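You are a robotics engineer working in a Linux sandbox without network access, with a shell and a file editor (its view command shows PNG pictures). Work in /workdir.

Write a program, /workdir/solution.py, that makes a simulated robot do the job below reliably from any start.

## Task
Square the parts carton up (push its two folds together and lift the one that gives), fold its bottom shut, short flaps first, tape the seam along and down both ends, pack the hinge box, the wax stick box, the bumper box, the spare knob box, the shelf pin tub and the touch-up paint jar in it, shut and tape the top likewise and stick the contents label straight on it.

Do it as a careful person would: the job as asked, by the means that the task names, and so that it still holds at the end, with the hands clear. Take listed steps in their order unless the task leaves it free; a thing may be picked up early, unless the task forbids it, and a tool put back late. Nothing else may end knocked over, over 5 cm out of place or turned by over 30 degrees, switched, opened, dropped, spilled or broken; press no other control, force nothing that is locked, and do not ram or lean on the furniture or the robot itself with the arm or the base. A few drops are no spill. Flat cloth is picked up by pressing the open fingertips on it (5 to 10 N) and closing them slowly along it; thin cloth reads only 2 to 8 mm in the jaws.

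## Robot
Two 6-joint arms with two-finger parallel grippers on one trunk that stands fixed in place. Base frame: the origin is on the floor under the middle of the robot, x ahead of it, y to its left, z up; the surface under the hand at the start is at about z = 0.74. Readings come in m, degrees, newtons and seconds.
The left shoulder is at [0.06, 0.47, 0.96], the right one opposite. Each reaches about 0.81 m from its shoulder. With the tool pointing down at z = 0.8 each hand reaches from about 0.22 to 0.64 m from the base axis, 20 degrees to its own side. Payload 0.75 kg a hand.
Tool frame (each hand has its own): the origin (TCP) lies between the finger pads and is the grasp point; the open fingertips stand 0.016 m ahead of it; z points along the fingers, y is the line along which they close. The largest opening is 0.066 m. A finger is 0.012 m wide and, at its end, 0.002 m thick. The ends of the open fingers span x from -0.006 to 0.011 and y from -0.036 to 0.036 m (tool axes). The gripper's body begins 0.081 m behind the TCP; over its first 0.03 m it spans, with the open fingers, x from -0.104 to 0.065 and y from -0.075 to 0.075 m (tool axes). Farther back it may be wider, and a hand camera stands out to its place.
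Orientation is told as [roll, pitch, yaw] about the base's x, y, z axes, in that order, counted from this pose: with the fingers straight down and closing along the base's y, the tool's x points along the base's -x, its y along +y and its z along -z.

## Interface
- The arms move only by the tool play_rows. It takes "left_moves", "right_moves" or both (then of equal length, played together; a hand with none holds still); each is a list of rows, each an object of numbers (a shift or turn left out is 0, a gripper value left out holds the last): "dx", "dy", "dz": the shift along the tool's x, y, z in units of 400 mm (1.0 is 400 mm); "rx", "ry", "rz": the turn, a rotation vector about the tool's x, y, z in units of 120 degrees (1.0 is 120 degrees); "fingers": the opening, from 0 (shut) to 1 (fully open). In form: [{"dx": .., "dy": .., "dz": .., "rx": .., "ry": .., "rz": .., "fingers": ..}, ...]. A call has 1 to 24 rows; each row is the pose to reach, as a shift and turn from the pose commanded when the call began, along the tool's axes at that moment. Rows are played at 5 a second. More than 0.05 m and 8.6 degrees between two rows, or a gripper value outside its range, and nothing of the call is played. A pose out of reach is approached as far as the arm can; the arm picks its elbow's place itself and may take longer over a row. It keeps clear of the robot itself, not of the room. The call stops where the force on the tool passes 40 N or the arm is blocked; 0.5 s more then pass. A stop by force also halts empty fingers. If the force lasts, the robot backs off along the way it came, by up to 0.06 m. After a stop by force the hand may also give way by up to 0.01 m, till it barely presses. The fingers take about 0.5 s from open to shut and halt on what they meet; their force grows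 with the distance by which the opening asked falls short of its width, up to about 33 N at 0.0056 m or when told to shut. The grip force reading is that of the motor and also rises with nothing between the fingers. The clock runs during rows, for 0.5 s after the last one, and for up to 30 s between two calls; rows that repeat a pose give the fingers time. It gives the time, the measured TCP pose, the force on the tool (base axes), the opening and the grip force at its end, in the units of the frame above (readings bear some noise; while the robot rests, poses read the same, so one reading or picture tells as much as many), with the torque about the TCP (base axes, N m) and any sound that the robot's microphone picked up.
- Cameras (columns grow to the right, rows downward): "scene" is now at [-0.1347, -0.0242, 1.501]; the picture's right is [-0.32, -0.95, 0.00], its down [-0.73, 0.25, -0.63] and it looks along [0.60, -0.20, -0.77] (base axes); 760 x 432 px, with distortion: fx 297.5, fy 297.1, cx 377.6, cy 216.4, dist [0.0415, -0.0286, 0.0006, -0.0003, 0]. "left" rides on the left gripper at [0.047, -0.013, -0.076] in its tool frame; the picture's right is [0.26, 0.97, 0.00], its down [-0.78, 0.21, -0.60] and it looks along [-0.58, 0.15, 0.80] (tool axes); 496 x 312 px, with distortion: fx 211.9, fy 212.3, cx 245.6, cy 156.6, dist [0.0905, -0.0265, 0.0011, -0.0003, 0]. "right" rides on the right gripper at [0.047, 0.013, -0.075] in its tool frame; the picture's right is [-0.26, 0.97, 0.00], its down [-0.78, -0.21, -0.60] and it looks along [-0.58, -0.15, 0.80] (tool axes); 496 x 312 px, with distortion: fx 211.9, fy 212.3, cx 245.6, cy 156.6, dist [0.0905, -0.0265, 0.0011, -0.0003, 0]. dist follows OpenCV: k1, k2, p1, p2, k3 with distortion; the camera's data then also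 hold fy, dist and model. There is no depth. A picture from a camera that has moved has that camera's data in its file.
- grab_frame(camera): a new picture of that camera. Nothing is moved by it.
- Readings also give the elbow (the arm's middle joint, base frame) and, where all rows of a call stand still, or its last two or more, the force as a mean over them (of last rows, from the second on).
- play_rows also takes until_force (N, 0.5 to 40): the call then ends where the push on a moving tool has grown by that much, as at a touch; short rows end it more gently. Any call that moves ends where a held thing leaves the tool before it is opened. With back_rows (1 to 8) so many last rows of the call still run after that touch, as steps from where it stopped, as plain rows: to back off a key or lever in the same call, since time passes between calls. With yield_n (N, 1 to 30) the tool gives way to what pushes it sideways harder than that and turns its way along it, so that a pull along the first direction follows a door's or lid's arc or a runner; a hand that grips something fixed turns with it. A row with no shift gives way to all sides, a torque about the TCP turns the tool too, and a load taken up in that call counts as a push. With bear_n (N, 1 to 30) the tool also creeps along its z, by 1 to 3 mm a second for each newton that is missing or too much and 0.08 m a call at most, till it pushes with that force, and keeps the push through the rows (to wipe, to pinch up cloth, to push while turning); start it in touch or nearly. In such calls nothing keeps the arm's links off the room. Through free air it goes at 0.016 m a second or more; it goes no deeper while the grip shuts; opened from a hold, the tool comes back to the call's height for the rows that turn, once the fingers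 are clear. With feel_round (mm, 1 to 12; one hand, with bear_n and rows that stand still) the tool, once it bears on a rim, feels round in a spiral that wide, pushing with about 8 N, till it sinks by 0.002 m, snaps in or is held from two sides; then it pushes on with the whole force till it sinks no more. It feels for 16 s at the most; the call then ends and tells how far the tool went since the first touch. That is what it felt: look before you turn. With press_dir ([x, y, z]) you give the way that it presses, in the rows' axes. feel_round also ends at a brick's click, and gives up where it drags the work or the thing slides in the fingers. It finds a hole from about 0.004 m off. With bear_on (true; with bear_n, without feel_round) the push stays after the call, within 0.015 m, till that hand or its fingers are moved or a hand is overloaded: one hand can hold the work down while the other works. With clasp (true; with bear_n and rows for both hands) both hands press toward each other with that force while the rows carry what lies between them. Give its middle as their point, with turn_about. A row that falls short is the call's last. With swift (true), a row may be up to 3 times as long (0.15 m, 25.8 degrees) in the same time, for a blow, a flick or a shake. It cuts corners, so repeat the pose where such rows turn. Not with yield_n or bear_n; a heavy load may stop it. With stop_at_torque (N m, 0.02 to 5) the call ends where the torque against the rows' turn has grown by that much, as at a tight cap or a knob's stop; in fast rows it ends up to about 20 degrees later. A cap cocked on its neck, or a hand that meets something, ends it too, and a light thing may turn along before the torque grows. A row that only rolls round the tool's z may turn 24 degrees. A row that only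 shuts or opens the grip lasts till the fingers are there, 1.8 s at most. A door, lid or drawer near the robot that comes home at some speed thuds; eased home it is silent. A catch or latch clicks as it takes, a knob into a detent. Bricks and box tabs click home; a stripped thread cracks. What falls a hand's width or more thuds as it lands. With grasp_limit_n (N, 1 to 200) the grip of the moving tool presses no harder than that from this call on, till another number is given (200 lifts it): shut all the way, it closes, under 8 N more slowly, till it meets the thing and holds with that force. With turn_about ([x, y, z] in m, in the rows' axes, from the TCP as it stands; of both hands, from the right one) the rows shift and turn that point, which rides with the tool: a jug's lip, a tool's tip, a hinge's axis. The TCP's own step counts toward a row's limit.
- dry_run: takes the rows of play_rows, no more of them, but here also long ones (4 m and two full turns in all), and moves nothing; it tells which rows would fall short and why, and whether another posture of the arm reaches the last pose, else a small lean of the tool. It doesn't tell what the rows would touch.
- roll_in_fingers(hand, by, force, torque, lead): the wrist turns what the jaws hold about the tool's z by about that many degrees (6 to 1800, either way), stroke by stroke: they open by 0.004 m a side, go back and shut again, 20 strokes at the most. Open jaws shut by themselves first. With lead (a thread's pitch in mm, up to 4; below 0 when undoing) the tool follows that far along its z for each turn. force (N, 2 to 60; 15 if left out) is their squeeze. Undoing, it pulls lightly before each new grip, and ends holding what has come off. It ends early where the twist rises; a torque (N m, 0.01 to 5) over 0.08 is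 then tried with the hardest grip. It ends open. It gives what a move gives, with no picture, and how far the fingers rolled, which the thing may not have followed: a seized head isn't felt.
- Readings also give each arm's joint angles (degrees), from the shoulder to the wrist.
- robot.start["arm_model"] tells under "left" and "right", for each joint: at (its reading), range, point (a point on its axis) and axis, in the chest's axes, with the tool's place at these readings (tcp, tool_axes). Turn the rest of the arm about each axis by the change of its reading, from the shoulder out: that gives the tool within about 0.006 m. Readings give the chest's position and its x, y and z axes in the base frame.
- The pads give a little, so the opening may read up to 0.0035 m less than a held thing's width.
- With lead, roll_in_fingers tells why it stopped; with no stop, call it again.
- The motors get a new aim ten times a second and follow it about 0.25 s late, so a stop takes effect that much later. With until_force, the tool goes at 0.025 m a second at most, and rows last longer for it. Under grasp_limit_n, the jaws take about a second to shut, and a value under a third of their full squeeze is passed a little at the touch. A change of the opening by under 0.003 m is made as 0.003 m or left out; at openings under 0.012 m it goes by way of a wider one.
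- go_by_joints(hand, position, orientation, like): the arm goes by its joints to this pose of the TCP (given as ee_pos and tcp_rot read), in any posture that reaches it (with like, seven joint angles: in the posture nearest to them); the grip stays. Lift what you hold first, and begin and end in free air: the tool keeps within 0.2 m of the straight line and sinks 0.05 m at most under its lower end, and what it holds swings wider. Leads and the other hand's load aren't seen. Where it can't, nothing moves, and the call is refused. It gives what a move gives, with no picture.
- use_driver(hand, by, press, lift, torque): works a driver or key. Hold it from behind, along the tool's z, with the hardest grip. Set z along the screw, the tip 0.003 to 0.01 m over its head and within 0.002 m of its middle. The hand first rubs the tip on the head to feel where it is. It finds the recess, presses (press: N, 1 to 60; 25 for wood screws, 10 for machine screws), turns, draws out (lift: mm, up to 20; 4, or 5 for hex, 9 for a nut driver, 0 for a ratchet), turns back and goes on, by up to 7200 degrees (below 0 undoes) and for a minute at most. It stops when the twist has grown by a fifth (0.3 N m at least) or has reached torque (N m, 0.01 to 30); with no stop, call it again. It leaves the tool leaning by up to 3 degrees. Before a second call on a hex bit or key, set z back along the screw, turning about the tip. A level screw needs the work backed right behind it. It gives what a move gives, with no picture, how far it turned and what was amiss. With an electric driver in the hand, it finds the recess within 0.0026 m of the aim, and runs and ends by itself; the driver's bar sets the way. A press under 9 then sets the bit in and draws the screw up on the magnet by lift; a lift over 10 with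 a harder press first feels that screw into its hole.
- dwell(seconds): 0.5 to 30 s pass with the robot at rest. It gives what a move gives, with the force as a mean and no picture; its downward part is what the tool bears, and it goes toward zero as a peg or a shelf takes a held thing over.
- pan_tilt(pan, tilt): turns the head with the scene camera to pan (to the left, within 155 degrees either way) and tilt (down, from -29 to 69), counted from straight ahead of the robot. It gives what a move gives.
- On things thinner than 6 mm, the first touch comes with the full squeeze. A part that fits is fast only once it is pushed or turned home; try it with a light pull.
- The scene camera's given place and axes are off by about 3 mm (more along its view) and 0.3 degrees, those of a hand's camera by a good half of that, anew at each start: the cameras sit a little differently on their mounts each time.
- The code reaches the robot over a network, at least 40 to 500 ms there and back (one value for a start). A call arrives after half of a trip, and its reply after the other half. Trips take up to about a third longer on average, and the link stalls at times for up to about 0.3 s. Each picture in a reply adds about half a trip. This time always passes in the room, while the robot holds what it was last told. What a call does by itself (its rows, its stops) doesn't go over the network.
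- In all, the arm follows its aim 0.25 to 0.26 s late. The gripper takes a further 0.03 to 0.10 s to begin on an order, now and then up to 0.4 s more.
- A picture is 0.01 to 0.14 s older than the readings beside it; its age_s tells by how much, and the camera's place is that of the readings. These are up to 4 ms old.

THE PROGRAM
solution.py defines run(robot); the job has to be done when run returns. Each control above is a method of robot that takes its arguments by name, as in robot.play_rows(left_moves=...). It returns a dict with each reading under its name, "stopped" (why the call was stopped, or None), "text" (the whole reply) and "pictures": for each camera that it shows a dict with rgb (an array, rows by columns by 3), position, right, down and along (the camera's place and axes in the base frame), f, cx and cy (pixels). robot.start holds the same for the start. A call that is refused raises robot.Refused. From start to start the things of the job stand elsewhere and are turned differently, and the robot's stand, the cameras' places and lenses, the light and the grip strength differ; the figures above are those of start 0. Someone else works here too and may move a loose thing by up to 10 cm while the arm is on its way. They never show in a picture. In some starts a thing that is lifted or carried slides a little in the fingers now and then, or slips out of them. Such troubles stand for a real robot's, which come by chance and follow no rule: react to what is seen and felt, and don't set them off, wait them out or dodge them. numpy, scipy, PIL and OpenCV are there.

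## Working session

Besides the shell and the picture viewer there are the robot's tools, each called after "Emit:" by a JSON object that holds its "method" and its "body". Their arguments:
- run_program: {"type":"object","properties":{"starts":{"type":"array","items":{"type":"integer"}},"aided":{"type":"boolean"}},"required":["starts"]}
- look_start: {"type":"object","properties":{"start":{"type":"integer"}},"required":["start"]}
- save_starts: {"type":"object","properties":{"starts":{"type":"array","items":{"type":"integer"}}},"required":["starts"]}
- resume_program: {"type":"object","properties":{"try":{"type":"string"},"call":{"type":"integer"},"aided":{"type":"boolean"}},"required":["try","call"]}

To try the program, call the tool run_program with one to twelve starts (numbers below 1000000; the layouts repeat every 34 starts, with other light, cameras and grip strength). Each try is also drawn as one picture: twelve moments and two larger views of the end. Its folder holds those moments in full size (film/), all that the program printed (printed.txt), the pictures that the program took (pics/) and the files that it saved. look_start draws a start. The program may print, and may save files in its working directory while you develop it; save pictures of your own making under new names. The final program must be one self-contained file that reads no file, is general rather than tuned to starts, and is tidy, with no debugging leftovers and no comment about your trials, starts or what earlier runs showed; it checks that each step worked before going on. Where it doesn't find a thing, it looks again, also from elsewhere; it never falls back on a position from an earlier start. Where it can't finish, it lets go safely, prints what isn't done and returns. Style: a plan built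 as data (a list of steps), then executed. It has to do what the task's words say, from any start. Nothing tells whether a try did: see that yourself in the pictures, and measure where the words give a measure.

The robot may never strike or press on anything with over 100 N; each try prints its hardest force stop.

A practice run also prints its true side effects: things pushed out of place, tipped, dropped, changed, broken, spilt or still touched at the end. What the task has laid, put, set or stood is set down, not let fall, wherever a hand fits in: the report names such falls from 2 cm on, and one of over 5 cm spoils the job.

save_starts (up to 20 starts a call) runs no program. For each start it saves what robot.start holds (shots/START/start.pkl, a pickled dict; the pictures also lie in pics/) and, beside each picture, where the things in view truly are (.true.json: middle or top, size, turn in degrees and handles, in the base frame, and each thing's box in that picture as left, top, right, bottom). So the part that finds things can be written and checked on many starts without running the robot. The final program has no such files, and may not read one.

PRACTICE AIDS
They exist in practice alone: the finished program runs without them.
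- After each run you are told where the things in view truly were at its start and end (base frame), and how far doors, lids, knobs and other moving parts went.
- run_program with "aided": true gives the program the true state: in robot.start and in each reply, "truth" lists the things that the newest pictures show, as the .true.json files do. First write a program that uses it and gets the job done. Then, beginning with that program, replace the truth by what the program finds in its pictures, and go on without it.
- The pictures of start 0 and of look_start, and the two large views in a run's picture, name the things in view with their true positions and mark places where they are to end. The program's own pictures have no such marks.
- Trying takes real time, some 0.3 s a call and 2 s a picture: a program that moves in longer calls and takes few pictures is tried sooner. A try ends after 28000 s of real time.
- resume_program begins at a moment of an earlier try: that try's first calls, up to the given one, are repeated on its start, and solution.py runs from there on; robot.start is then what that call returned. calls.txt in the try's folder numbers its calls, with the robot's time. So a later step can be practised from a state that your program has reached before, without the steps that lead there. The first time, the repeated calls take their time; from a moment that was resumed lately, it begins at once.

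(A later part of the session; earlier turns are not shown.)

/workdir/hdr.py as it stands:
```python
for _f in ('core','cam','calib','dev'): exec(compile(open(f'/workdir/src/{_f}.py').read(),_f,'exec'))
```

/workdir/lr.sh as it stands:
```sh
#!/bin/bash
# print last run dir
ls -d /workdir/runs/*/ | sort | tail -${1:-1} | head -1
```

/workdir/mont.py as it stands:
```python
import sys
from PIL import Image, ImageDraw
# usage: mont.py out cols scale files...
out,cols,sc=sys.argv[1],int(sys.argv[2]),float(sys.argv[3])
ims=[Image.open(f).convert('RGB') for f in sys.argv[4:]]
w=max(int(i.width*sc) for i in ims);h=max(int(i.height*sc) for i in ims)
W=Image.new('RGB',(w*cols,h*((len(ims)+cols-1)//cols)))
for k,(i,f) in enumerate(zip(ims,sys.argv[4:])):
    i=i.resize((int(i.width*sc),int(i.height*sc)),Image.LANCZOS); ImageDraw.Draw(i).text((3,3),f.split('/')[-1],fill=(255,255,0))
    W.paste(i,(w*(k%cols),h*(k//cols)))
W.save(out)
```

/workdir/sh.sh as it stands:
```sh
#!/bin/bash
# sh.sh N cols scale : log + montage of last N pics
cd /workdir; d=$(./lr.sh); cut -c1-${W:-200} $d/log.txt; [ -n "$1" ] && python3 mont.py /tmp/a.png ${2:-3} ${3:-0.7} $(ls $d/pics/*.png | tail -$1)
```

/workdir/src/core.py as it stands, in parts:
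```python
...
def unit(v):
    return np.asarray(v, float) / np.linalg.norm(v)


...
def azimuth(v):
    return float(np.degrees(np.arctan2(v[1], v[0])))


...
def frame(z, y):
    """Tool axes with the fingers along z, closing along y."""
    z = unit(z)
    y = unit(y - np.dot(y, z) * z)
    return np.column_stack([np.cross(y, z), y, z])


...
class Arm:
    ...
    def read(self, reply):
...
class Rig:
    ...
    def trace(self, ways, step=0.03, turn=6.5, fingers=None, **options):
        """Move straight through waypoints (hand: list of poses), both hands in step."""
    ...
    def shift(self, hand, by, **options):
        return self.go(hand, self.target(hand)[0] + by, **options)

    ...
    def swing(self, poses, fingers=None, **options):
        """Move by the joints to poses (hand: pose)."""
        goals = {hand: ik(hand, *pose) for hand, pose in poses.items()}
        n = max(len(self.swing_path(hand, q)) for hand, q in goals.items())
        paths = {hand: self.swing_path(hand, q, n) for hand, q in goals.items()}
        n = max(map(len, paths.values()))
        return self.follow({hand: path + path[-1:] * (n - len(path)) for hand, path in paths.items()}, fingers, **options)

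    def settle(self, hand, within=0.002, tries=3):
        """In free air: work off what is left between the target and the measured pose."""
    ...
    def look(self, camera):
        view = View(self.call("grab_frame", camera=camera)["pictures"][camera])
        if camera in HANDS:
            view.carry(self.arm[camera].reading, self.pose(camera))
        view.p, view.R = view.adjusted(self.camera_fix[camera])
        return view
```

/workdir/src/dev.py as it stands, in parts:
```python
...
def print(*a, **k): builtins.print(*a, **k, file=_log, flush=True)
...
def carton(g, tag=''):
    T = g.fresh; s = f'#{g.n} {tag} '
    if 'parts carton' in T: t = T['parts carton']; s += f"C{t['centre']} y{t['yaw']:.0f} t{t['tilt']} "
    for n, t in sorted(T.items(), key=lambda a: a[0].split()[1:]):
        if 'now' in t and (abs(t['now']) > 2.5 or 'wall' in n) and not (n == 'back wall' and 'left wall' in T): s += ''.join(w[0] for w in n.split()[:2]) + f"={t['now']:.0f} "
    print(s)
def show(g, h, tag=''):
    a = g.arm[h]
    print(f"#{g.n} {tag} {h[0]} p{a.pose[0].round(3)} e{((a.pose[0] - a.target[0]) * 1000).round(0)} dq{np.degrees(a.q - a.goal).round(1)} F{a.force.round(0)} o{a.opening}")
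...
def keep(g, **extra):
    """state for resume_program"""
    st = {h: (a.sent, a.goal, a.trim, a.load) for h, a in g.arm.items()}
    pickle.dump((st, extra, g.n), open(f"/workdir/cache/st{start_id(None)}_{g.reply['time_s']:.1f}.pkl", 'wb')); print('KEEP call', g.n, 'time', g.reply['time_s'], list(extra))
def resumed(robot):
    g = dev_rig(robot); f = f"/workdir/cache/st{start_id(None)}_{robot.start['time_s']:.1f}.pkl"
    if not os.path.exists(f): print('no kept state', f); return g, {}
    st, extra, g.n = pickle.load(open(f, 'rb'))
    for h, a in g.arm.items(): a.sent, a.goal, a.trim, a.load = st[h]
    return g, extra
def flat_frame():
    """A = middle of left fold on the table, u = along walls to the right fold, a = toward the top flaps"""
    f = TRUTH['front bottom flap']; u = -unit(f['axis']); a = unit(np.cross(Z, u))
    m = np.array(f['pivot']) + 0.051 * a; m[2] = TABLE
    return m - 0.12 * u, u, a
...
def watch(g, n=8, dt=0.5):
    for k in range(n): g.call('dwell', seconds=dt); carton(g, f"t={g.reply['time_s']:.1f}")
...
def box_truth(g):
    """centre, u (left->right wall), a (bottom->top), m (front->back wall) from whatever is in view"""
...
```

Emit:
{"method": "resume_program", "body": {"try": "020_start0", "call": 112, "aided": true}}

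```text
start 0: the program ran to its end; ended at 365 s after 96 calls; force stops 0; side effects: none; picture: runs/023_start0/film.png
truly, at the start (base frame, m): hinge box middle [0.308, 0.049, 0.76], turned 97.0 degrees; parts carton inside top [0.425, -0.26, 0.828], turned -90.0 degrees; wax stick box middle [0.345, -0.045, 0.751], turned -89.0 degrees; bumper box middle [0.424, 0.112, 0.75], turned 159.0 degrees; spare knob box middle [0.42, -0.045, 0.76], turned -89.0 degrees; shelf pin tub middle [0.502, 0.003, 0.757], turned 146.0 degrees; touch-up paint jar middle [0.414, 0.019, 0.761], turned -159.0 degrees; contents label middle [0.59, 0.005, 0.815], turned -90.0 degrees; parts carton front bottom flap middle [0.376, -0.26, 0.742], turned to 0.0 degrees (shut 90.0, open 0.0); parts carton left bottom flap middle [0.38, -0.225, 0.749], turned to 0.0 degrees (shut 90.0, open 0.0); parts carton back bottom flap middle [0.376, -0.43, 0.752], turned to 0.0 degrees (shut 90.0, open 0.0); parts carton left wall middle [0.47, -0.225, 0.749], turned to 2.0 degrees (shut 90.0, open 0.0); parts carton back wall middle [0.47, -0.43, 0.752], turned to 178.0 degrees (shut 90.0, open 0.0); parts carton left top flap middle [0.56, -0.225, 0.749], turned to 0.0 degrees (shut 90.0, open 0.0); parts carton front top flap middle [0.564, -0.26, 0.742], turned to 0.0 degrees (shut 90.0, open 0.0); parts carton back top flap middle [0.564, -0.43, 0.752], turned to 0.0 degrees (shut 90.0, open 0.0)
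truly, at the end (base frame, m): parts carton middle [0.425, -0.109, 0.742], turned -89.0 degrees; hinge box middle [0.358, 0.05, 0.76], turned 99.0 degrees; parts carton inside top [0.38, -0.11, 0.828], turned -89.0 degrees; wax stick box middle [0.393, 0.407, 0.751], turned 1.0 degrees; bumper box middle [0.358, 0.311, 0.75], turned -179.0 degrees; spare knob box middle [0.355, 0.499, 0.76], turned 0.0 degrees; shelf pin tub middle [0.456, 0.499, 0.757], turned -165.0 degrees; touch-up paint jar middle [0.446, 0.31, 0.761], turned -106.0 degrees; contents label middle [0.59, 0.005, 0.815], turned -90.0 degrees; parts carton left wall middle [0.424, -0.074, 0.749], turned to 2.5 degrees (shut 90.0, open 0.0); parts carton right wall middle [0.429, -0.314, 0.745], turned to 2.5 degrees (shut 90.0, open 0.0); parts carton left bottom flap middle [0.334, -0.076, 0.749], turned to 0.1 degrees (shut 90.0, open 0.0); parts carton right bottom flap middle [0.339, -0.316, 0.745], turned to -0.0 degrees (shut 90.0, open 0.0); parts carton left top flap middle [0.514, -0.072, 0.749], turned to 0.0 degrees (shut 90.0, open 0.0); parts carton right top flap middle [0.519, -0.312, 0.745], turned to -0.0 degrees (shut 90.0, open 0.0); parts carton back wall middle [0.428, -0.279, 0.753], turned to 177.5 degrees (shut 90.0, open 0.0)
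truly, parts that move: parts carton front bottom flap turns from 90 (shut) to 0 (open) degrees: 0 at the start, 0 to 0.2 on the way, 0.2 at the end; parts carton left bottom flap turns from 90 (shut) to 0 (open) degrees: 0 at the start, 0 to 0.4 on the way, 0.1 at the end; parts carton back bottom flap turns from 90 (shut) to 0 (open) degrees: 0 at the start, 0 to 0 on the way, 0 at the end; parts carton left wall turns from 90 (shut) to 0 (open) degrees: 2 at the start, 2 to 20.7 on the way, 2.5 at the end; parts carton back wall turns from 90 (shut) to 0 (open) degrees: 178 at the start, 159.3 to 178 on the way, 177.5 at the end; parts carton left top flap turns from 90 (shut) to 0 (open) degrees: 0 at the start, 0 to 0 on the way, 0 at the end; parts carton front top flap turns from 90 (shut) to 0 (open) degrees: 0 at the start, 0 to 0.1 on the way, 0.1 at the end; parts carton back top flap turns from 90 (shut) to 0 (open) degrees: 0 at the start, 0 to 0 on the way, 0 at the end
```

```bash
cd /workdir && W=150 ./sh.sh | grep -v '^#[0-9]*  [lr] p' | head -90
```

```text
==== -90 -0.001 side 45 0.003 [ 0.3894 -0.1005  0.74  ]
#116  C[0.399, -0.222, 0.742] y-90 t0 lw=2 
#117 8 r p[ 0.402 -0.523  0.774] e[  1. -17.   2.] dq[-2.1 -0.6 -0.4 -0.9 -0.4 -0.4] F[  4. -24.   0.] o0.0659
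#117  C[0.399, -0.221, 0.742] y-90 t0 lw=7 
#118 14 r p[ 0.403 -0.519  0.793] e[  2. -17.   4.] dq[-2.1 -0.8 -0.5 -0.9 -0.3 -0.2] F[  2. -21.   2.] o0.0659
#118  C[0.4, -0.221, 0.742] y-90 t0 lw=14 
#119 20 r p[ 0.401 -0.514  0.809] e[ -1. -17.   3.] dq[-2.3 -0.9  0.  -0.8 -0.6 -0.8] F[ -1. -22.   5.] o0.0659
#119  C[0.4, -0.221, 0.742] y-90 t0 lw=19 
#121 back C[0.397, -0.219, 0.742] y-89 t0 lw=2 
==== -90 -0.001 side 38 0.003 [ 0.3956 -0.099   0.74  ]
#125  C[0.403, -0.221, 0.742] y-91 t0 lw=2 
#126 8 r p[ 0.406 -0.522  0.771] e[  2. -16.   1.] dq[-2.1 -0.4 -0.4 -0.3 -0.7 -0. ] F[  1. -22.  -0.] o0.0659
#126  C[0.406, -0.22, 0.742] y-91 t0 lw=6 
#127 14 r p[ 0.405 -0.519  0.79 ] e[  1. -16.   2.] dq[-2.2 -0.6 -0.2 -0.3 -0.6 -0.1] F[  0. -22.   1.] o0.0659
#127  C[0.406, -0.22, 0.742] y-91 t0 lw=13 
#128 20 r p[ 0.405 -0.513  0.809] e[  1. -16.   4.] dq[-2.2 -0.9 -0.2 -0.4 -0.3  0.2] F[  4. -24.   4.] o0.0659
#128  C[0.406, -0.22, 0.742] y-91 t0 lw=20 
#130 back C[0.404, -0.217, 0.742] y-89 t0 lw=3 
#134 flattened C[0.404, -0.217, 0.742] y-89 t0 lw=2 
==== -90 -0.001 side 60 0.001 [ 0.4028 -0.0965  0.74  ]
#138  C[0.413, -0.218, 0.742] y-90 t0 lw=3 
#139 8 r p[ 0.407 -0.514  0.773] e[  0. -15.   1.] dq[-1.9 -0.4 -0.1 -0.8 -0.6  0.3] F[  1. -17.  -0.] o0.0659
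#139  C[0.415, -0.216, 0.742] y-91 t0 lw=8 
#140 14 r p[ 0.408 -0.51   0.793] e[  1. -15.   3.] dq[-2.  -0.4 -0.4 -0.8  0.   0.3] F[  6. -18.  -0.] o0.0659
#140  C[0.415, -0.216, 0.742] y-91 t0 lw=14 
#141 20 r p[ 0.407 -0.505  0.81 ] e[  0. -15.   3.] dq[-2.  -0.6 -0.2 -0.8 -0.2  0.2] F[  3. -18.   4.] o0.0659
#141  C[0.415, -0.216, 0.742] y-91 t0 lw=20 
#143 back C[0.41, -0.215, 0.742] y-91 t0 lw=3 
#147 flattened C[0.411, -0.215, 0.742] y-91 t0 lw=2 
==== -90 -0.001 fork 45 0.01 [ 0.4134 -0.095   0.74  ]
#151  C[0.419, -0.216, 0.742] y-92 t0 lw=2 
#152 8 r p[ 0.406 -0.491  0.802] e[ -0. -13.  -1.] dq[-1.8 -0.3  0.1 -0.6 -0.8 -0.1] F[ -1. -14.  -1.] o0.0659
#152  C[0.419, -0.216, 0.742] y-92 t0 lw=8 
#153 14 r p[ 0.406 -0.486  0.821] e[  0. -12.   2.] dq[-1.7 -0.6 -0.1 -0.7 -0.3  0.1] F[ -1. -16.   2.] o0.0659
#153  C[0.419, -0.216, 0.742] y-92 t0 lw=15 
#154 20 r p[ 0.406 -0.481  0.839] e[  0. -12.   2.] dq[-1.6 -0.6 -0.  -0.7 -0.4  0.1] F[ -4. -14.   3.] o0.0659
#154  C[0.42, -0.216, 0.742] y-92 t0 lw=21 
#156 back C[0.416, -0.214, 0.742] y-92 t0 lw=4 
#160 flattened C[0.416, -0.214, 0.742] y-92 t0 lw=2 
==== -90 -0.001 fork 45 0.006 [ 0.4218 -0.0941  0.74  ]
#164  C[0.419, -0.222, 0.742] y-93 t0 lw=8 
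#165 8 r p[ 0.404 -0.473  0.797] e[-2.  3. -1.] dq[ 0.1  0.3  0.5  0.6  0.2 -0.1] F[-2. -1. -2.] o0.0659
#165  C[0.419, -0.223, 0.747] y-93 t2 lw=9 
#166 14 r p[ 0.404 -0.47   0.815] e[-2.  3. -1.] dq[0.2 0.2 0.3 0.3 0.2 0. ] F[ 2. -4. -3.] o0.0659
#166  C[0.418, -0.223, 0.752] y-93 t5 lw=9 
#167 20 r p[ 0.405 -0.465  0.833] e[-1.  2.  0.] dq[0.1 0.1 0.1 0.3 0.4 0.1] F[ 2. -2. -2.] o0.0659
#167  C[0.419, -0.223, 0.758] y-93 t8 lw=9 
#169 back C[0.416, -0.243, 0.753] y-93 t5 lw=7 
#173 flattened C[0.427, -0.144, 0.742] y-88 t0 lw=2 
==== -90 -0.001 fork 58 0.01 [ 0.4234 -0.0235  0.74  ]
#177  C[0.427, -0.129, 0.742] y-88 t0 lw=2 
#178 8 r p[ 0.432 -0.396  0.797] e[-3.  3. -2.] dq[ 0.3  0.2  0.3  0.2 -0.   0.2] F[ 4. -1. -2.] o0.0659
#178  C[0.427, -0.128, 0.742] y-88 t0 lw=3 
#179 14 r p[ 0.431 -0.391  0.815] e[-3.  3. -1.] dq[0.4 0.2 0.3 0.1 0.3 0.2] F[ 2.  0. -2.] o0.0659
#179  C[0.427, -0.128, 0.742] y-88 t0 lw=3 
#180 20 r p[ 0.432 -0.387  0.832] e[-2.  3. -2.] dq[0.4 0.2 0.2 0.1 0.1 0.5] F[ 0. -0. -3.] o0.0659
#180  C[0.427, -0.128, 0.742] y-88 t0 lw=3 
#182 back C[0.427, -0.128, 0.742] y-88 t0 lw=3 
#186 flattened C[0.427, -0.128, 0.742] y-88 t0 lw=2 
==== -90 -0.001 side 85 -0.001 [ 0.4234 -0.0075  0.74  ]
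#190  C[0.427, -0.113, 0.742] y-88 t0 lw=2 
#191 8 r p[ 0.434 -0.407  0.773] e[-1. -4.  0.] dq[-0.5 -0.2  0.2 -0.3  0.2 -0. ] F[ 6. -3. -3.] o0.0659
#191  C[0.427, -0.113, 0.742] y-88 t0 lw=8 
#192 14 r p[ 0.433 -0.405  0.789] e[-2. -5. -1.] dq[-0.6  0.   0.2 -0.5  0.3  0.1] F[-2. -6. -3.] o0.0659
#192  C[0.426, -0.113, 0.742] y-89 t0 lw=13 
#193 20 r p[ 0.436 -0.4    0.806] e[ 1. -6. -1.] dq[-0.8  0.2 -0.3 -0.4  0.4 -0.4] F[ 7. -4. -1.] o0.0659
#193  C[0.427, -0.113, 0.743] y-88 t1 lw=18 
#195 back C[0.426, -0.113, 0.742] y-88 t0 lw=4 
#199 flattened C[0.426, -0.112, 0.742] y-88 t0 lw=2 
==== 0 0.002 side 45 0.003 [0.4224 0.0075 0.74  ]
#203  C[0.426, -0.109, 0.742] y-90 t0 lw=2 
#204 8 r p[ 0.435 -0.411  0.772] e[  1. -13.  -0.] dq[-1.8 -0.2  0.2 -0.4 -0.3 -0.1] F[  0. -16.   0.] o0.0659
#204  C[0.426, -0.109, 0.742] y-90 t0 lw=6 
#205 14 r p[ 0.436 -0.408  0.79 ] e[  1. -13.   0.] dq[-1.8 -0.2  0.  -0.6 -0.1  0. ] F[  4. -15.  -2.] o0.0659
#205  C[0.426, -0.109, 0.742] y-90 t0 lw=12 
#206 20 r p[ 0.435 -0.403  0.808] e[  1. -13.   1.] dq[-1.9 -0.5  0.3 -0.7 -0.1  0.2] F[  5. -15.   0.] o0.0659
#206  C[0.427, -0.11, 0.742] y-90 t0 lw=19 
#208 back C[0.425, -0.109, 0.742] y-89 t0 lw=2 
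```

```bash
cd /workdir
cat > src/steps0.py <<'E'
L_, R_ = 'left', 'right'
def square(g, A, u):
    B = A + 0.24 * u
    stop = aim(azimuth(u) + 15, 50, -90); poke = aim(azimuth(-u), 45)
    def corner(th): return B + 0.004 * Z + 0.17 * (np.cos(np.radians(th)) * u + np.sin(np.radians(th)) * Z)
    def arc(th, push): return tip(corner(th) - 0.007 * Z - push * u, poke)
    def fork_at(th, press, back=0.0, w=0.05):
        half = np.radians(th / 2); z = -np.cos(half) * u - np.sin(half) * Z; n = -np.sin(half) * u + np.cos(half) * Z
        radial = unit(corner(th) - B)
        p = corner(th) + z * (w / 2 / np.tan(half) - 0.004 / np.sin(half) - back) - press * radial
        return tip(p, frame(z, n))
    g.swing({L_: tip(A - 0.015 * u + 0.04 * Z, stop), R_: tip(A + 0.425 * u + 0.04 * Z, poke)}, {L_: 0, R_: 1})
    g.trace({L_: [tip(A - 0.014 * u - 0.001 * Z, stop)], R_: [arc(2, -0.014)]}, step=0.015)
    g.trace({L_: [tip(A + 0.006 * u - 0.001 * Z, stop)], R_: [arc(2, 0.012)]}, step=0.006); show(g, L_); show(g, R_); carton(g)
    g.trace({R_: [arc(8, 0.012), arc(14, 0.012), arc(20, 0.008)]}, step=0.01); show(g, R_); carton(g)
    g.trace({R_: [arc(th, 0.004) for th in range(30, 81, 10)]}, step=0.015); show(g, R_); carton(g); g.look('scene')
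    g.trace({R_: [arc(th, 0.0) for th in range(70, 19, -10)]}, step=0.015); show(g, R_); carton(g)
    g.shift(R_, 0.04 * u); carton(g, 'let go'); g.look('scene')
    return fork_at, stop
E
cat hdr.py - > solution.py <<'E'
exec(open('/workdir/src/steps0.py').read())
def run(robot):
    g,_=resumed(robot)
    g.look('scene'); A,u,a=flat_frame()
    fork_at,stop=square(g,A,u)
    for sg in (1,-1):
        p,R=fork_at(30,0,0.09); print(np.degrees(ik(R_,p,R@rot(Z,90-90*sg))).round())
    g.go(R_,*fork_at(30,0,0.10),fingers=0.05/0.066); g.look('scene')
    g.go(R_,*fork_at(30,0,0.0)); show(g,R_); carton(g); g.look('scene')
    g.trace({R_:[fork_at(th,np.interp(th,[55,75],[0,0.006])) for th in range(35,76,10)]},step=0.015); show(g,R_); carton(g); g.look('scene')
    g.trace({L_:[tip(A-0.04*u+0.02*Z,stop),tip(A-0.2*u+0.2*Z,stop)]}); show(g,R_); carton(g)
    for th0 in (85,115):
        g.trace({R_:[fork_at(th,0.006) for th in range(th0,th0+24,10)]},step=0.015); show(g,R_); carton(g)
    g.go(R_,*fork_at(138,0.006)); carton(g); g.look('scene')
    g.trace({R_:[fork_at(th,np.interp(th,[90,135],[0.0,0.004])) for th in range(130,89,-10)]+[fork_at(90,0,0.06)]},step=0.015); show(g,R_); carton(g); g.look('scene'); box_truth(g); watch(g,2,2); keep(g)
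E
echo
```

```text
(no output)
```

Emit:
{"method": "resume_program", "body": {"try": "020_start0", "call": 112, "aided": true}}

```text
start 0: the program ran to its end; ended at 241 s after 25 calls; force stops 0; side effects: hinge box was let fall 5 cm into its place; picture: runs/024_start0/film.png
truly, at the start (base frame, m): hinge box middle [0.308, 0.049, 0.76], turned 97.0 degrees; parts carton inside top [0.425, -0.26, 0.828], turned -90.0 degrees; wax stick box middle [0.345, -0.045, 0.751], turned -89.0 degrees; bumper box middle [0.424, 0.112, 0.75], turned 159.0 degrees; spare knob box middle [0.42, -0.045, 0.76], turned -89.0 degrees; shelf pin tub middle [0.502, 0.003, 0.757], turned 146.0 degrees; touch-up paint jar middle [0.414, 0.019, 0.761], turned -159.0 degrees; contents label middle [0.59, 0.005, 0.815], turned -90.0 degrees; parts carton front bottom flap middle [0.376, -0.26, 0.742], turned to 0.0 degrees (shut 90.0, open 0.0); parts carton left bottom flap middle [0.38, -0.225, 0.749], turned to 0.0 degrees (shut 90.0, open 0.0); parts carton back bottom flap middle [0.376, -0.43, 0.752], turned to 0.0 degrees (shut 90.0, open 0.0); parts carton left wall middle [0.47, -0.225, 0.749], turned to 2.0 degrees (shut 90.0, open 0.0); parts carton back wall middle [0.47, -0.43, 0.752], turned to 178.0 degrees (shut 90.0, open 0.0); parts carton left top flap middle [0.56, -0.225, 0.749], turned to 0.0 degrees (shut 90.0, open 0.0); parts carton front top flap middle [0.564, -0.26, 0.742], turned to 0.0 degrees (shut 90.0, open 0.0); parts carton back top flap middle [0.564, -0.43, 0.752], turned to 0.0 degrees (shut 90.0, open 0.0)
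truly, at the end (base frame, m): parts carton middle [0.395, -0.227, 0.742], turned -89.0 degrees; hinge box middle [0.361, 0.095, 0.76], turned 97.0 degrees; parts carton inside top [0.351, -0.228, 0.828], turned -89.0 degrees; wax stick box middle [0.393, 0.407, 0.751], turned 1.0 degrees; bumper box middle [0.358, 0.311, 0.75], turned -179.0 degrees; spare knob box middle [0.355, 0.499, 0.76], turned 0.0 degrees; shelf pin tub middle [0.456, 0.499, 0.757], turned -165.0 degrees; touch-up paint jar middle [0.446, 0.31, 0.761], turned -106.0 degrees; contents label middle [0.59, 0.005, 0.815], turned -90.0 degrees; parts carton back wall middle [0.4, -0.395, 0.774], turned to 170.5 degrees (shut 90.0, open 0.0); parts carton back bottom flap middle [0.306, -0.397, 0.774], turned to -0.0 degrees (shut 90.0, open 0.0); parts carton back top flap middle [0.493, -0.392, 0.774], turned to -0.0 degrees (shut 90.0, open 0.0); parts carton right bottom flap middle [0.311, -0.434, 0.756], turned to 0.0 degrees (shut 90.0, open 0.0); green light lead middle [0.396, 0.22, 0.743]; green plug middle [0.506, 0.172, 0.747], turned -90.0 degrees; parts carton left wall middle [0.395, -0.191, 0.76], turned to 9.5 degrees (shut 90.0, open 0.0)
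truly, parts that move: parts carton front bottom flap turns from 90 (shut) to 0 (open) degrees: 0 at the start, 0 to 0.1 on the way, 0.1 at the end; parts carton left bottom flap turns from 90 (shut) to 0 (open) degrees: 0 at the start, 0 to 0 on the way, 0 at the end; parts carton back bottom flap turns from 90 (shut) to 0 (open) degrees: 0 at the start, 0 to 0 on the way, -0 at the end; parts carton left wall turns from 90 (shut) to 0 (open) degrees: 2 at the start, 2 to 83.9 on the way, 9.5 at the end; parts carton back wall turns from 90 (shut) to 0 (open) degrees: 178 at the start, 96.1 to 178 on the way, 170.5 at the end; parts carton left top flap turns from 90 (shut) to 0 (open) degrees: 0 at the start, 0 to 0 on the way, 0 at the end; parts carton front top flap turns from 90 (shut) to 0 (open) degrees: 0 at the start, 0 to 0 on the way, 0 at the end; parts carton back top flap turns from 90 (shut) to 0 (open) degrees: 0 at the start, 0 to 0 on the way, -0 at the end
```

```bash
cd /workdir && W=150 ./sh.sh 6 3 0.7
```

```text
#116  l p[ 0.398 -0.09   0.754] e[11.  6.  3.] dq[ 1.2 -0.2 -0.5  1.6  1.1 -0.7] F[ 0. 12.  3.] o0.0
#116  r p[ 0.404 -0.523  0.759] e[  2. -14.   5.] dq[-1.7 -1.  -0.2 -0.5 -0.3  0. ] F[ -2. -14.   2.] o0.0659
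#116  C[0.399, -0.22, 0.742] y-90 t0 lw=2 
#117  r p[ 0.402 -0.514  0.808] e[  0. -10.   2.] dq[-1.5 -0.5  0.1 -0.1 -0.4 -0.2] F[  2. -17.   2.] o0.0659
#117  C[0.4, -0.22, 0.742] y-90 t0 lw=19 
#118  r p[ 0.4   -0.379  0.924] e[ 2. -1.  8.] dq[-0.5 -0.8 -0.5  0.4  1.   0.3] F[ 1. -4.  8.] o0.0659
#118  C[0.396, -0.226, 0.742] y-89 t0 lw=84 
#120  r p[ 0.402 -0.517  0.809] e[ 0. -6.  2.] dq[-0.9 -0.3 -0.2 -0.1  0.2  0.1] F[  8. -12.   0.] o0.0659
#120  C[0.396, -0.224, 0.742] y-89 t0 lw=19 rw=19 
#121 let go C[0.395, -0.227, 0.742] y-89 t0 lw=19 rw=19 
[-34.  44. 102.  52.  96. -63.]
[-34.  44. 102.  52.  96. 117.]
#125  r p[ 0.399 -0.429  0.813] e[-0. -1.  0.] dq[-0.3  0.2  0.1  0.2  0.3  0.5] F[ 8. -9. -4.] o0.05
#125  C[0.396, -0.227, 0.742] y-89 t0 lw=9 
#127  r p[ 0.396 -0.373  0.896] e[-1.  1. -1.] dq[ 0.1  0.4 -0.1  0.1  0.5  0.2] F[ 3. -2. -2.] o0.05
#127  C[0.396, -0.227, 0.742] y-89 t0 lw=10 
#129  r p[ 0.396 -0.373  0.896] e[-1.  2. -1.] dq[ 0.2  0.3 -0.1 -0.   0.5  0.3] F[ 2. -1. -3.] o0.05
#129  C[0.395, -0.227, 0.742] y-89 t0 lw=10 
#130  r p[ 0.394 -0.3    0.904] e[-1. -1.  1.] dq[-0.1 -0.1  0.1 -0.2  0.4  0.5] F[-1. -0. -2.] o0.05
#130  C[0.395, -0.227, 0.742] y-89 t0 lw=10 
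#131  r p[ 0.391 -0.229  0.869] e[-2. -1.  0.] dq[ 0.1 -0.3  0.2 -0.5  0.2  0.8] F[-4. -3. -1.] o0.05
#131  C[0.395, -0.227, 0.742] y-89 t0 lw=10 
#132  C[0.395, -0.227, 0.742] y-89 t0 lw=10 
#134  r p[ 0.398 -0.381  0.952] e[ 0. -1. -2.] dq[-0.1  0.6 -0.3 -0.1  0.5  0.4] F[ 0. -0. -3.] o0.05
#134  C[0.395, -0.227, 0.742] y-89 t0 lw=10 
   box c[ 0.398 -0.311  0.759] u[ 0.02 -1.    0.  ] a[1.   0.02 0.02] th10 n6 res5.8
#136 t=238.2 C[0.395, -0.227, 0.742] y-89 t0 lw=10 
#137 t=240.7 C[0.395, -0.227, 0.742] y-89 t0 lw=10 
KEEP call 137 time 240.7 []
```

View /tmp/a.png

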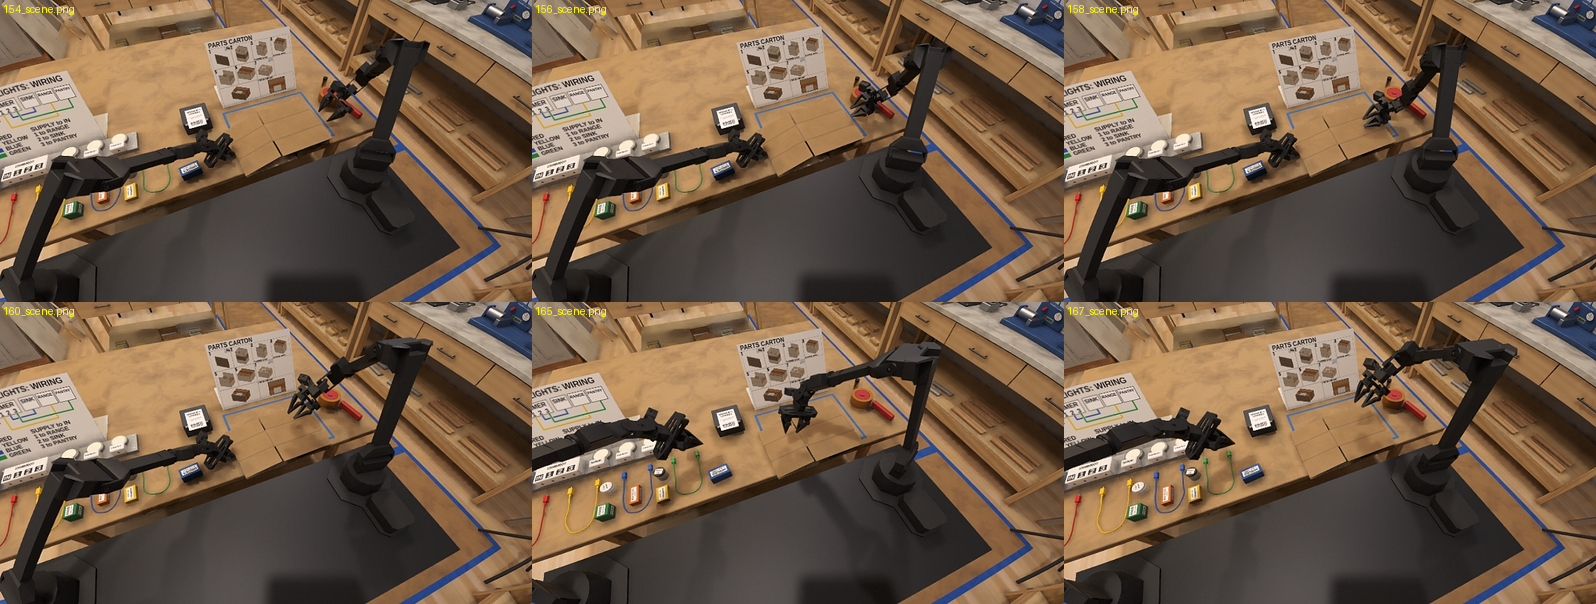

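```bash
cd /workdir && cat > src/steps0.py <<'E'
L_, R_ = 'left', 'right'
def square(g, A, u, top=138, side=1):
    B = A + 0.24 * u
    stop = aim(azimuth(u) + 15, 48, -90)
    def radial(th): return np.cos(np.radians(th)) * u + np.sin(np.radians(th)) * Z
    def poke(th, push, down=45, press=0.0, lift=0.0):
        R = aim(azimuth(-u), down, side * 28)
        low = R[:, 1] * -np.sign(R[:, 1] @ (Z - u))
        edge = B + 0.004 * Z + (0.17 - press) * radial(th) - push * u + lift * Z
        return edge + 0.006 * R[:, 0] - 0.034 * low - 0.016 * R[:, 2], R
    g.swing({L_: tip(A - 0.015 * u + 0.04 * Z, stop), R_: poke(2, -0.015, lift=0.04)}, {L_: 0, R_: 1})
    g.trace({L_: [tip(A - 0.014 * u - 0.001 * Z, stop)], R_: [poke(2, -0.014, lift=-0.003)]}, step=0.015)
    g.trace({L_: [tip(A + 0.006 * u - 0.001 * Z, stop)], R_: [poke(2, 0.012, lift=-0.003)]}, step=0.006); show(g, L_); show(g, R_); carton(g)
    g.trace({R_: [poke(8, 0.012), poke(14, 0.012), poke(20, 0.008)]}, step=0.01); show(g, R_); carton(g)
    g.trace({R_: [poke(th, 0.004, np.interp(th, [40, 80], [45, 80])) for th in range(30, 81, 10)]}, step=0.015); show(g, R_); carton(g); g.look('scene')
    g.go(R_, *poke(85, 0.0, 88, lift=-0.002)); show(g, R_); carton(g); g.look('scene')
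    g.trace({L_: [tip(A - 0.04 * u + 0.02 * Z, stop), tip(A - 0.15 * u + 0.2 * Z, stop)]}); show(g, R_); carton(g)
    for ths in ((95, 105), (115, 125), (top,)):
        g.trace({R_: [poke(th, 0, 88, lift=-0.002) for th in ths]}, step=0.015); show(g, R_); carton(g)
    g.look('scene'); watch(g, 1, 1)
    g.trace({R_: [poke(th, 0, 88, lift=np.interp(th, [100, 130], [0.004, 0])) for th in range(130, 99, -10)] + [poke(95, 0, 88, lift=0.05)]}, step=0.015); show(g, R_); carton(g); g.look('scene')
E
cat hdr.py - > solution.py <<'E'
exec(open('/workdir/src/steps0.py').read())
def run(robot):
    g,_=resumed(robot)
    g.look('scene'); A,u,a=flat_frame()
    square(g,A,u); box_truth(g); watch(g,2,2); keep(g)
E
echo
```

```text
(no output)
```

Emit:
{"method": "resume_program", "body": {"try": "020_start0", "call": 112, "aided": true}}

```text
start 0: the program ran to its end; ended at 231 s after 19 calls; force stops 0; side effects: hinge box was let fall 5 cm into its place; picture: runs/025_start0/film.png
truly, at the start (base frame, m): hinge box middle [0.308, 0.049, 0.76], turned 97.0 degrees; parts carton inside top [0.425, -0.26, 0.828], turned -90.0 degrees; wax stick box middle [0.345, -0.045, 0.751], turned -89.0 degrees; bumper box middle [0.424, 0.112, 0.75], turned 159.0 degrees; spare knob box middle [0.42, -0.045, 0.76], turned -89.0 degrees; shelf pin tub middle [0.502, 0.003, 0.757], turned 146.0 degrees; touch-up paint jar middle [0.414, 0.019, 0.761], turned -159.0 degrees; contents label middle [0.59, 0.005, 0.815], turned -90.0 degrees; parts carton front bottom flap middle [0.376, -0.26, 0.742], turned to 0.0 degrees (shut 90.0, open 0.0); parts carton left bottom flap middle [0.38, -0.225, 0.749], turned to 0.0 degrees (shut 90.0, open 0.0);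 parts carton back bottom flap middle [0.376, -0.43, 0.752], turned to 0.0 degrees (shut 90.0, open 0.0); parts carton left wall middle [0.47, -0.225, 0.749], turned to 2.0 degrees (shut 90.0, open 0.0); parts carton back wall middle [0.47, -0.43, 0.752], turned to 178.0 degrees (shut 90.0, open 0.0); parts carton left top flap middle [0.56, -0.225, 0.749], turned to 0.0 degrees (shut 90.0, open 0.0); parts carton front top flap middle [0.564, -0.26, 0.742], turned to 0.0 degrees (shut 90.0, open 0.0); parts carton back top flap middle [0.564, -0.43, 0.752], turned to 0.0 degrees (shut 90.0, open 0.0)
truly, at the end (base frame, m): parts carton middle [0.393, -0.224, 0.742], turned -89.0 degrees; hinge box middle [0.361, 0.094, 0.76], turned 98.0 degrees; wax stick box middle [0.393, 0.407, 0.751], turned 1.0 degrees; bumper box middle [0.358, 0.311, 0.75], turned -179.0 degrees; spare knob box middle [0.355, 0.499, 0.76], turned 0.0 degrees; shelf pin tub middle [0.456, 0.499, 0.757], turned -165.0 degrees; touch-up paint jar middle [0.446, 0.31, 0.761], turned -106.0 degrees; contents label middle [0.59, 0.005, 0.815], turned -90.0 degrees; parts carton back wall middle [0.393, -0.245, 0.914], turned to 97.1 degrees (shut 90.0, open 0.0); parts carton back bottom flap middle [0.299, -0.246, 0.913], turned to 1.7 degrees (shut 90.0, open 0.0); parts carton right wall middle [0.394, -0.356, 0.828], turned to 82.9 degrees (shut 90.0, open 0.0); parts carton back top flap middle [0.487, -0.243, 0.914], turned to 0.0 degrees (shut 90.0, open 0.0); parts carton right bottom flap middle [0.304, -0.357, 0.828], turned to 0.0 degrees (shut 90.0, open 0.0); parts carton right top flap middle [0.484, -0.355, 0.828], turned to -0.0 degrees (shut 90.0, open 0.0); parts carton left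 wall middle [0.391, -0.112, 0.828], turned to 82.9 degrees (shut 90.0, open 0.0); parts carton left bottom flap middle [0.301, -0.113, 0.828], turned to -0.9 degrees (shut 90.0, open 0.0)
truly, parts that move: parts carton front bottom flap turns from 90 (shut) to 0 (open) degrees: 0 at the start, 0 to 0.5 on the way, 0.5 at the end; parts carton left bottom flap turns from 90 (shut) to 0 (open) degrees: 0 at the start, -0.9 to 0 on the way, -0.9 at the end; parts carton back bottom flap turns from 90 (shut) to 0 (open) degrees: 0 at the start, 0 to 5.1 on the way, 1.7 at the end; parts carton left wall turns from 90 (shut) to 0 (open) degrees: 2 at the start, 2 to 135 on the way, 82.9 at the end; parts carton back wall turns from 90 (shut) to 0 (open) degrees: 178 at the start, 45 to 178 on the way, 97.1 at the end; parts carton left top flap turns from 90 (shut) to 0 (open) degrees: 0 at the start, 0 to 0 on the way, 0 at the end; parts carton front top flap turns from 90 (shut) to 0 (open) degrees: 0 at the start, 0 to 0 on the way, 0 at the end; parts carton back top flap turns from 90 (shut) to 0 (open) degrees: 0 at the start, 0 to 0 on the way, 0 at the end
```

```bash
cd /workdir && W=150 ./sh.sh 4 2 0.8
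```

```text
#116  l p[ 0.397 -0.092  0.754] e[11.  5.  3.] dq[ 1.2 -0.  -0.8  1.4  1.3 -0.4] F[1. 7. 5.] o0.0
#116  r p[ 0.371 -0.513  0.769] e[  3. -10.   3.] dq[-1.4 -0.8 -0.1  0.1 -0.4  0.7] F[  4. -15.  -1.] o0.0659
#116  C[0.399, -0.222, 0.742] y-89 t0 lw=2 
#117  r p[ 0.37  -0.503  0.822] e[ 2. -6.  1.] dq[-1.  -0.2 -0.2  0.2 -0.1  0.5] F[  4. -12.   0.] o0.0659
#117  C[0.399, -0.222, 0.742] y-90 t0 lw=20 
#118  r p[ 0.364 -0.362  0.93 ] e[-1. -3.  1.] dq[-0.4 -0.1 -0.  -0.1  0.5  0. ] F[-1. -3.  1.] o0.0659
#118  C[0.393, -0.228, 0.742] y-89 t0 lw=82 
#120  r p[ 0.363 -0.347  0.931] e[-1. -0.  3.] dq[-0.1 -0.6  0.1  0.3  0.3 -0. ] F[-0. -2.  8.] o0.0659
#120  C[0.393, -0.228, 0.743] y-89 t0 bb=5 lw=87 
#122  r p[ 0.363 -0.347  0.931] e[-1. -0.  3.] dq[-0.1 -0.7  0.1  0.2  0.2 -0.1] F[-0. -2.  8.] o0.0659
#122  C[0.393, -0.228, 0.742] y-89 t0 bb=5 lw=86 
#123  r p[ 0.363 -0.287  0.924] e[0. 0. 2.] dq[-0.  -0.1 -0.3  0.   0.3  0.2] F[2. 0. 4.] o0.0659
#123  C[0.393, -0.228, 0.742] y-89 t0 bb=4 lw=107 
#124  r p[ 0.36  -0.235  0.899] e[-1. -1.  2.] dq[ 0.1 -0.3  0.  -0.3  0.3  0.5] F[-6. -6. -4.] o0.0659
#124  C[0.392, -0.228, 0.742] y-90 t0 lw=127 
#125  r p[ 0.363 -0.206  0.882] e[ 3. -1. 10.] dq[-0.1 -1.2 -0.5 -0.5  0.8  0.6] F[-6. -7. 11.] o0.0659
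#125  C[0.395, -0.218, 0.742] y-90 t0 bb=3 lw=135 
#127 t=221.3 C[0.395, -0.218, 0.742] y-90 t0 bb=4 rw=135 bw=45 
#128  r p[ 0.364 -0.317  0.979] e[ 1. -1. -0.] dq[-0.2  0.4 -0.4 -0.1  0.3 -0.3] F[6. 3. 1.] o0.0659
#128  C[0.393, -0.224, 0.742] y-89 t0 rw=83 lw=83 
   box c[ 0.393 -0.234  0.828] u[ 0.01 -1.    0.  ] a[1.   0.01 0.  ] th83 n8 res2.2
#130 t=228.0 C[0.393, -0.224, 0.742] y-89 t0 lw=83 
#131 t=230.5 C[0.393, -0.224, 0.742] y-89 t0 lw=83 
KEEP call 131 time 230.5 []
```

View /tmp/a.png

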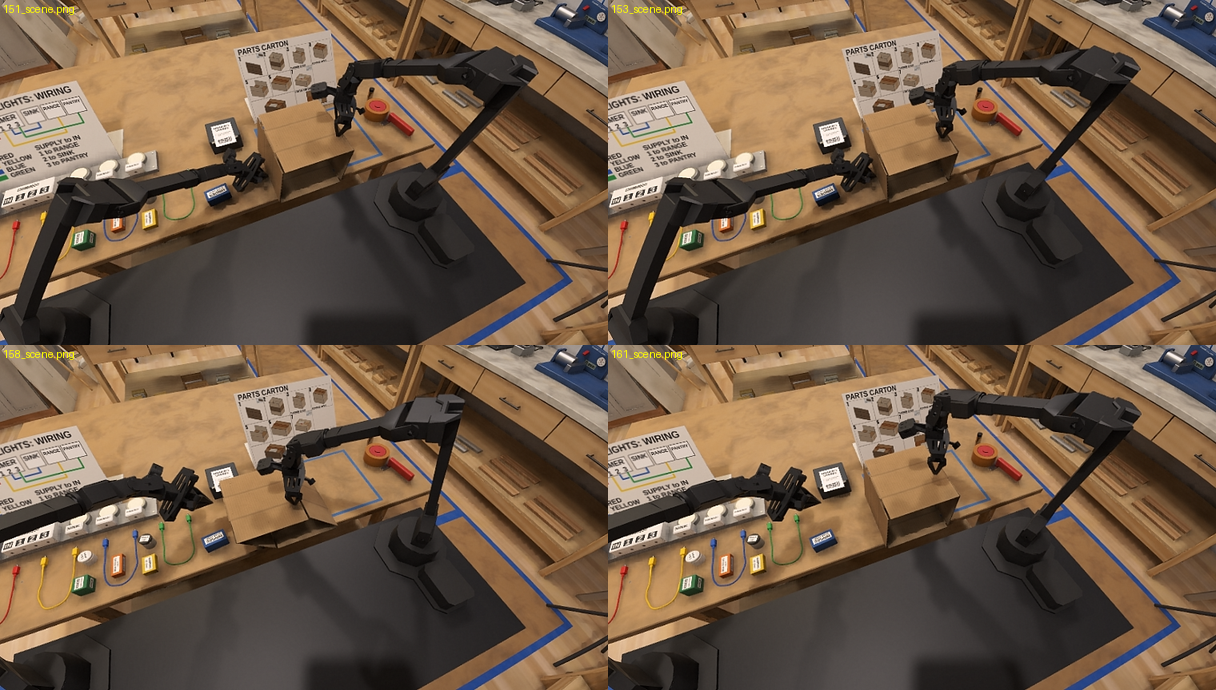

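```bash
cd /workdir
cat >> src/steps0.py <<'E'
def clasp_pose(c, u, side_axis, spread_axis, sign, gap, lean=25):
    """sign +1: left hand (points along u). side_axis: the way the fingers lean"""
    z = np.cos(np.radians(lean)) * sign * u + np.sin(np.radians(lean)) * side_axis
    R = frame(z, spread_axis)
    if R[:, 0] @ side_axis < 0: R = frame(z, -spread_axis)
    return tip(c - sign * (0.1245 + gap) * u + 0.006 * R[:, 0], R)
def flip90(g, c, u, a, to, squeeze=0.007):
    def both(c, T, gap): return {L_: [clasp_pose(c, u, T @ a, T @ Z, 1, gap)], R_: [clasp_pose(c, u, T @ a, T @ Z, -1, gap)]}
    I = np.eye(3); c = c + 0.01 * Z
    g.swing({h: p[0] for h, p in both(c + 0.14 * Z, I, 0.05).items()}, {L_: 1, R_: 1})
    g.trace(both(c, I, 0.025)); g.settle(L_); g.settle(R_)
    g.trace(both(c, I, -squeeze), step=0.01); show(g, L_); show(g, R_); carton(g); g.look('scene')
    ways = {L_: [], R_: []}
    for ph in range(0, 91, 10):
        T = rot(np.cross(Z, a), ph); k = ph / 90; s, co = np.sin(np.radians(ph)), np.cos(np.radians(ph))
        p = c * (1 - k) + to * k; p[2] = TABLE + 0.098 * co + 0.136 * s + 0.015
        for h, w in both(p, T, -squeeze).items(): ways[h] += w
    g.trace(ways, step=0.02); show(g, L_); show(g, R_); carton(g); g.look('scene'); box_truth(g)
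    p[2] = TABLE + 0.136 - 0.002
    g.trace(both(p, T, -squeeze), step=0.006); show(g, L_); show(g, R_); carton(g)
    g.trace(both(p, T, 0.03), step=0.015); carton(g); g.look('scene'); box_truth(g)
E
cat hdr.py - > solution.py <<'E'
exec(open('/workdir/src/steps0.py').read())
def run(robot):
    g,_=resumed(robot)
    g.look('scene'); c,u,a,m=box_truth(g); u[2]=a[2]=0
    flip90(g,c,unit(u),unit(a),vec(0.37,-0.19,0)); keep(g)
E
echo
```

```text
(no output)
```

Emit:
{"method": "resume_program", "body": {"try": "025_start0", "call": 131, "aided": true}}

```text
start 0: the program crashed; ended at 249 s after 10 calls; force stops 0; side effects: spares carton right is still touched; spares carton left is still touched; hinge box was let fall 5 cm into its place; picture: runs/026_start0/film.png
truly, at the start (base frame, m): hinge box middle [0.308, 0.049, 0.76], turned 97.0 degrees; parts carton inside top [0.425, -0.26, 0.828], turned -90.0 degrees; wax stick box middle [0.345, -0.045, 0.751], turned -89.0 degrees; bumper box middle [0.424, 0.112, 0.75], turned 159.0 degrees; spare knob box middle [0.42, -0.045, 0.76], turned -89.0 degrees; shelf pin tub middle [0.502, 0.003, 0.757], turned 146.0 degrees; touch-up paint jar middle [0.414, 0.019, 0.761], turned -159.0 degrees; contents label middle [0.59, 0.005, 0.815], turned -90.0 degrees; parts carton front bottom flap middle [0.376, -0.26, 0.742], turned to 0.0 degrees (shut 90.0, open 0.0); parts carton left bottom flap middle [0.38, -0.225, 0.749], turned to 0.0 degrees (shut 90.0, open 0.0); parts carton back bottom flap middle [0.376, -0.43, 0.752], turned to 0.0 degrees (shut 90.0, open 0.0); parts carton left wall middle [0.47, -0.225, 0.749], turned to 2.0 degrees (shut 90.0, open 0.0); parts carton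 back wall middle [0.47, -0.43, 0.752], turned to 178.0 degrees (shut 90.0, open 0.0); parts carton left top flap middle [0.56, -0.225, 0.749], turned to 0.0 degrees (shut 90.0, open 0.0); parts carton front top flap middle [0.564, -0.26, 0.742], turned to 0.0 degrees (shut 90.0, open 0.0); parts carton back top flap middle [0.564, -0.43, 0.752], turned to 0.0 degrees (shut 90.0, open 0.0)
truly, at the end (base frame, m): parts carton middle [0.393, -0.236, 0.742], turned -92.0 degrees; hinge box middle [0.361, 0.094, 0.76], turned 98.0 degrees; wax stick box middle [0.393, 0.407, 0.751], turned 1.0 degrees; bumper box middle [0.358, 0.311, 0.75], turned -179.0 degrees; spare knob box middle [0.355, 0.499, 0.76], turned 0.0 degrees; shelf pin tub middle [0.456, 0.499, 0.757], turned -165.0 degrees; touch-up paint jar middle [0.446, 0.31, 0.761], turned -106.0 degrees; contents label middle [0.59, 0.005, 0.815], turned -90.0 degrees; parts carton right wall middle [0.389, -0.358, 0.829], turned to 90.2 degrees (shut 90.0, open 0.0); parts carton left wall middle [0.398, -0.114, 0.829], turned to 90.2 degrees (shut 90.0, open 0.0); parts carton left bottom flap middle [0.308, -0.11, 0.829], turned to -0.9 degrees (shut 90.0, open 0.0); parts carton right top flap middle [0.479, -0.361, 0.829], turned to -0.0 degrees (shut 90.0, open 0.0); parts carton right bottom flap middle [0.299, -0.354, 0.829], turned to 0.0 degrees (shut 90.0, open 0.0); parts carton left top flap middle [0.488, -0.118, 0.829], turned to 0.0 degrees (shut 90.0, open 0.0); parts carton back wall middle [0.393, -0.236, 0.915], turned to 89.8 degrees (shut 90.0, open 0.0); parts carton back bottom flap middle [0.3, -0.232, 0.914], turned to 1.7 degrees (shut 90.0, open 0.0)
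truly, parts that move: parts carton front bottom flap turns from 90 (shut) to 0 (open) degrees: 0 at the start, 0 to 0.5 on the way, 0.5 at the end; parts carton left bottom flap turns from 90 (shut) to 0 (open) degrees: 0 at the start, -0.9 to 0 on the way, -0.9 at the end; parts carton back bottom flap turns from 90 (shut) to 0 (open) degrees: 0 at the start, 0 to 5.1 on the way, 1.7 at the end; parts carton left wall turns from 90 (shut) to 0 (open) degrees: 2 at the start, 2 to 135 on the way, 90.2 at the end; parts carton back wall turns from 90 (shut) to 0 (open) degrees: 178 at the start, 45 to 178 on the way, 89.8 at the end; parts carton left top flap turns from 90 (shut) to 0 (open) degrees: 0 at the start, 0 to 0 on the way, 0 at the end; parts carton front top flap turns from 90 (shut) to 0 (open) degrees: 0 at the start, 0 to 0 on the way, 0 at the end; parts carton back top flap turns from 90 (shut) to 0 (open) degrees: 0 at the start, 0 to 0 on the way, 0 at the end
Traceback (most recent call last):
  File "solution.py", line 6, in run
    flip90(g,c,unit(u),unit(a),vec(0.37,-0.19,0)); keep(g)
    ~~~~~~^^^^^^^^^^^^^^^^^^^^^^^^^^^^^^^^^^^^^^^
  File "<string>", line 39, in flip90
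  File "core", line 299, in trace
  File "core", line 227, in joints_along
<run_path>.OutOfReach: the left arm's joints cannot follow to [ 0.376 -0.073  0.923]
```

```bash
cd /workdir && W=150 ./sh.sh 4 2 0.8
```

```text
   box c[ 0.393 -0.234  0.828] u[ 0.01 -1.    0.  ] a[1.   0.01 0.  ] th83 n8 res1.7
#140  l p[ 0.396 -0.099  0.843] e[6. 1. 5.] dq[ 0.4 -0.3 -0.3 -0.2 -0.1 -0. ] F[-2.  7. -0.] o0.0655
#140  r p[ 0.398 -0.376  0.84 ] e[ 4. -7.  2.] dq[-0.9 -0.7  0.1  0.6 -0.4  0.4] F[-2. -7.  1.] o0.0659
#140  C[0.393, -0.236, 0.742] y-92 t0 lw=90 
```

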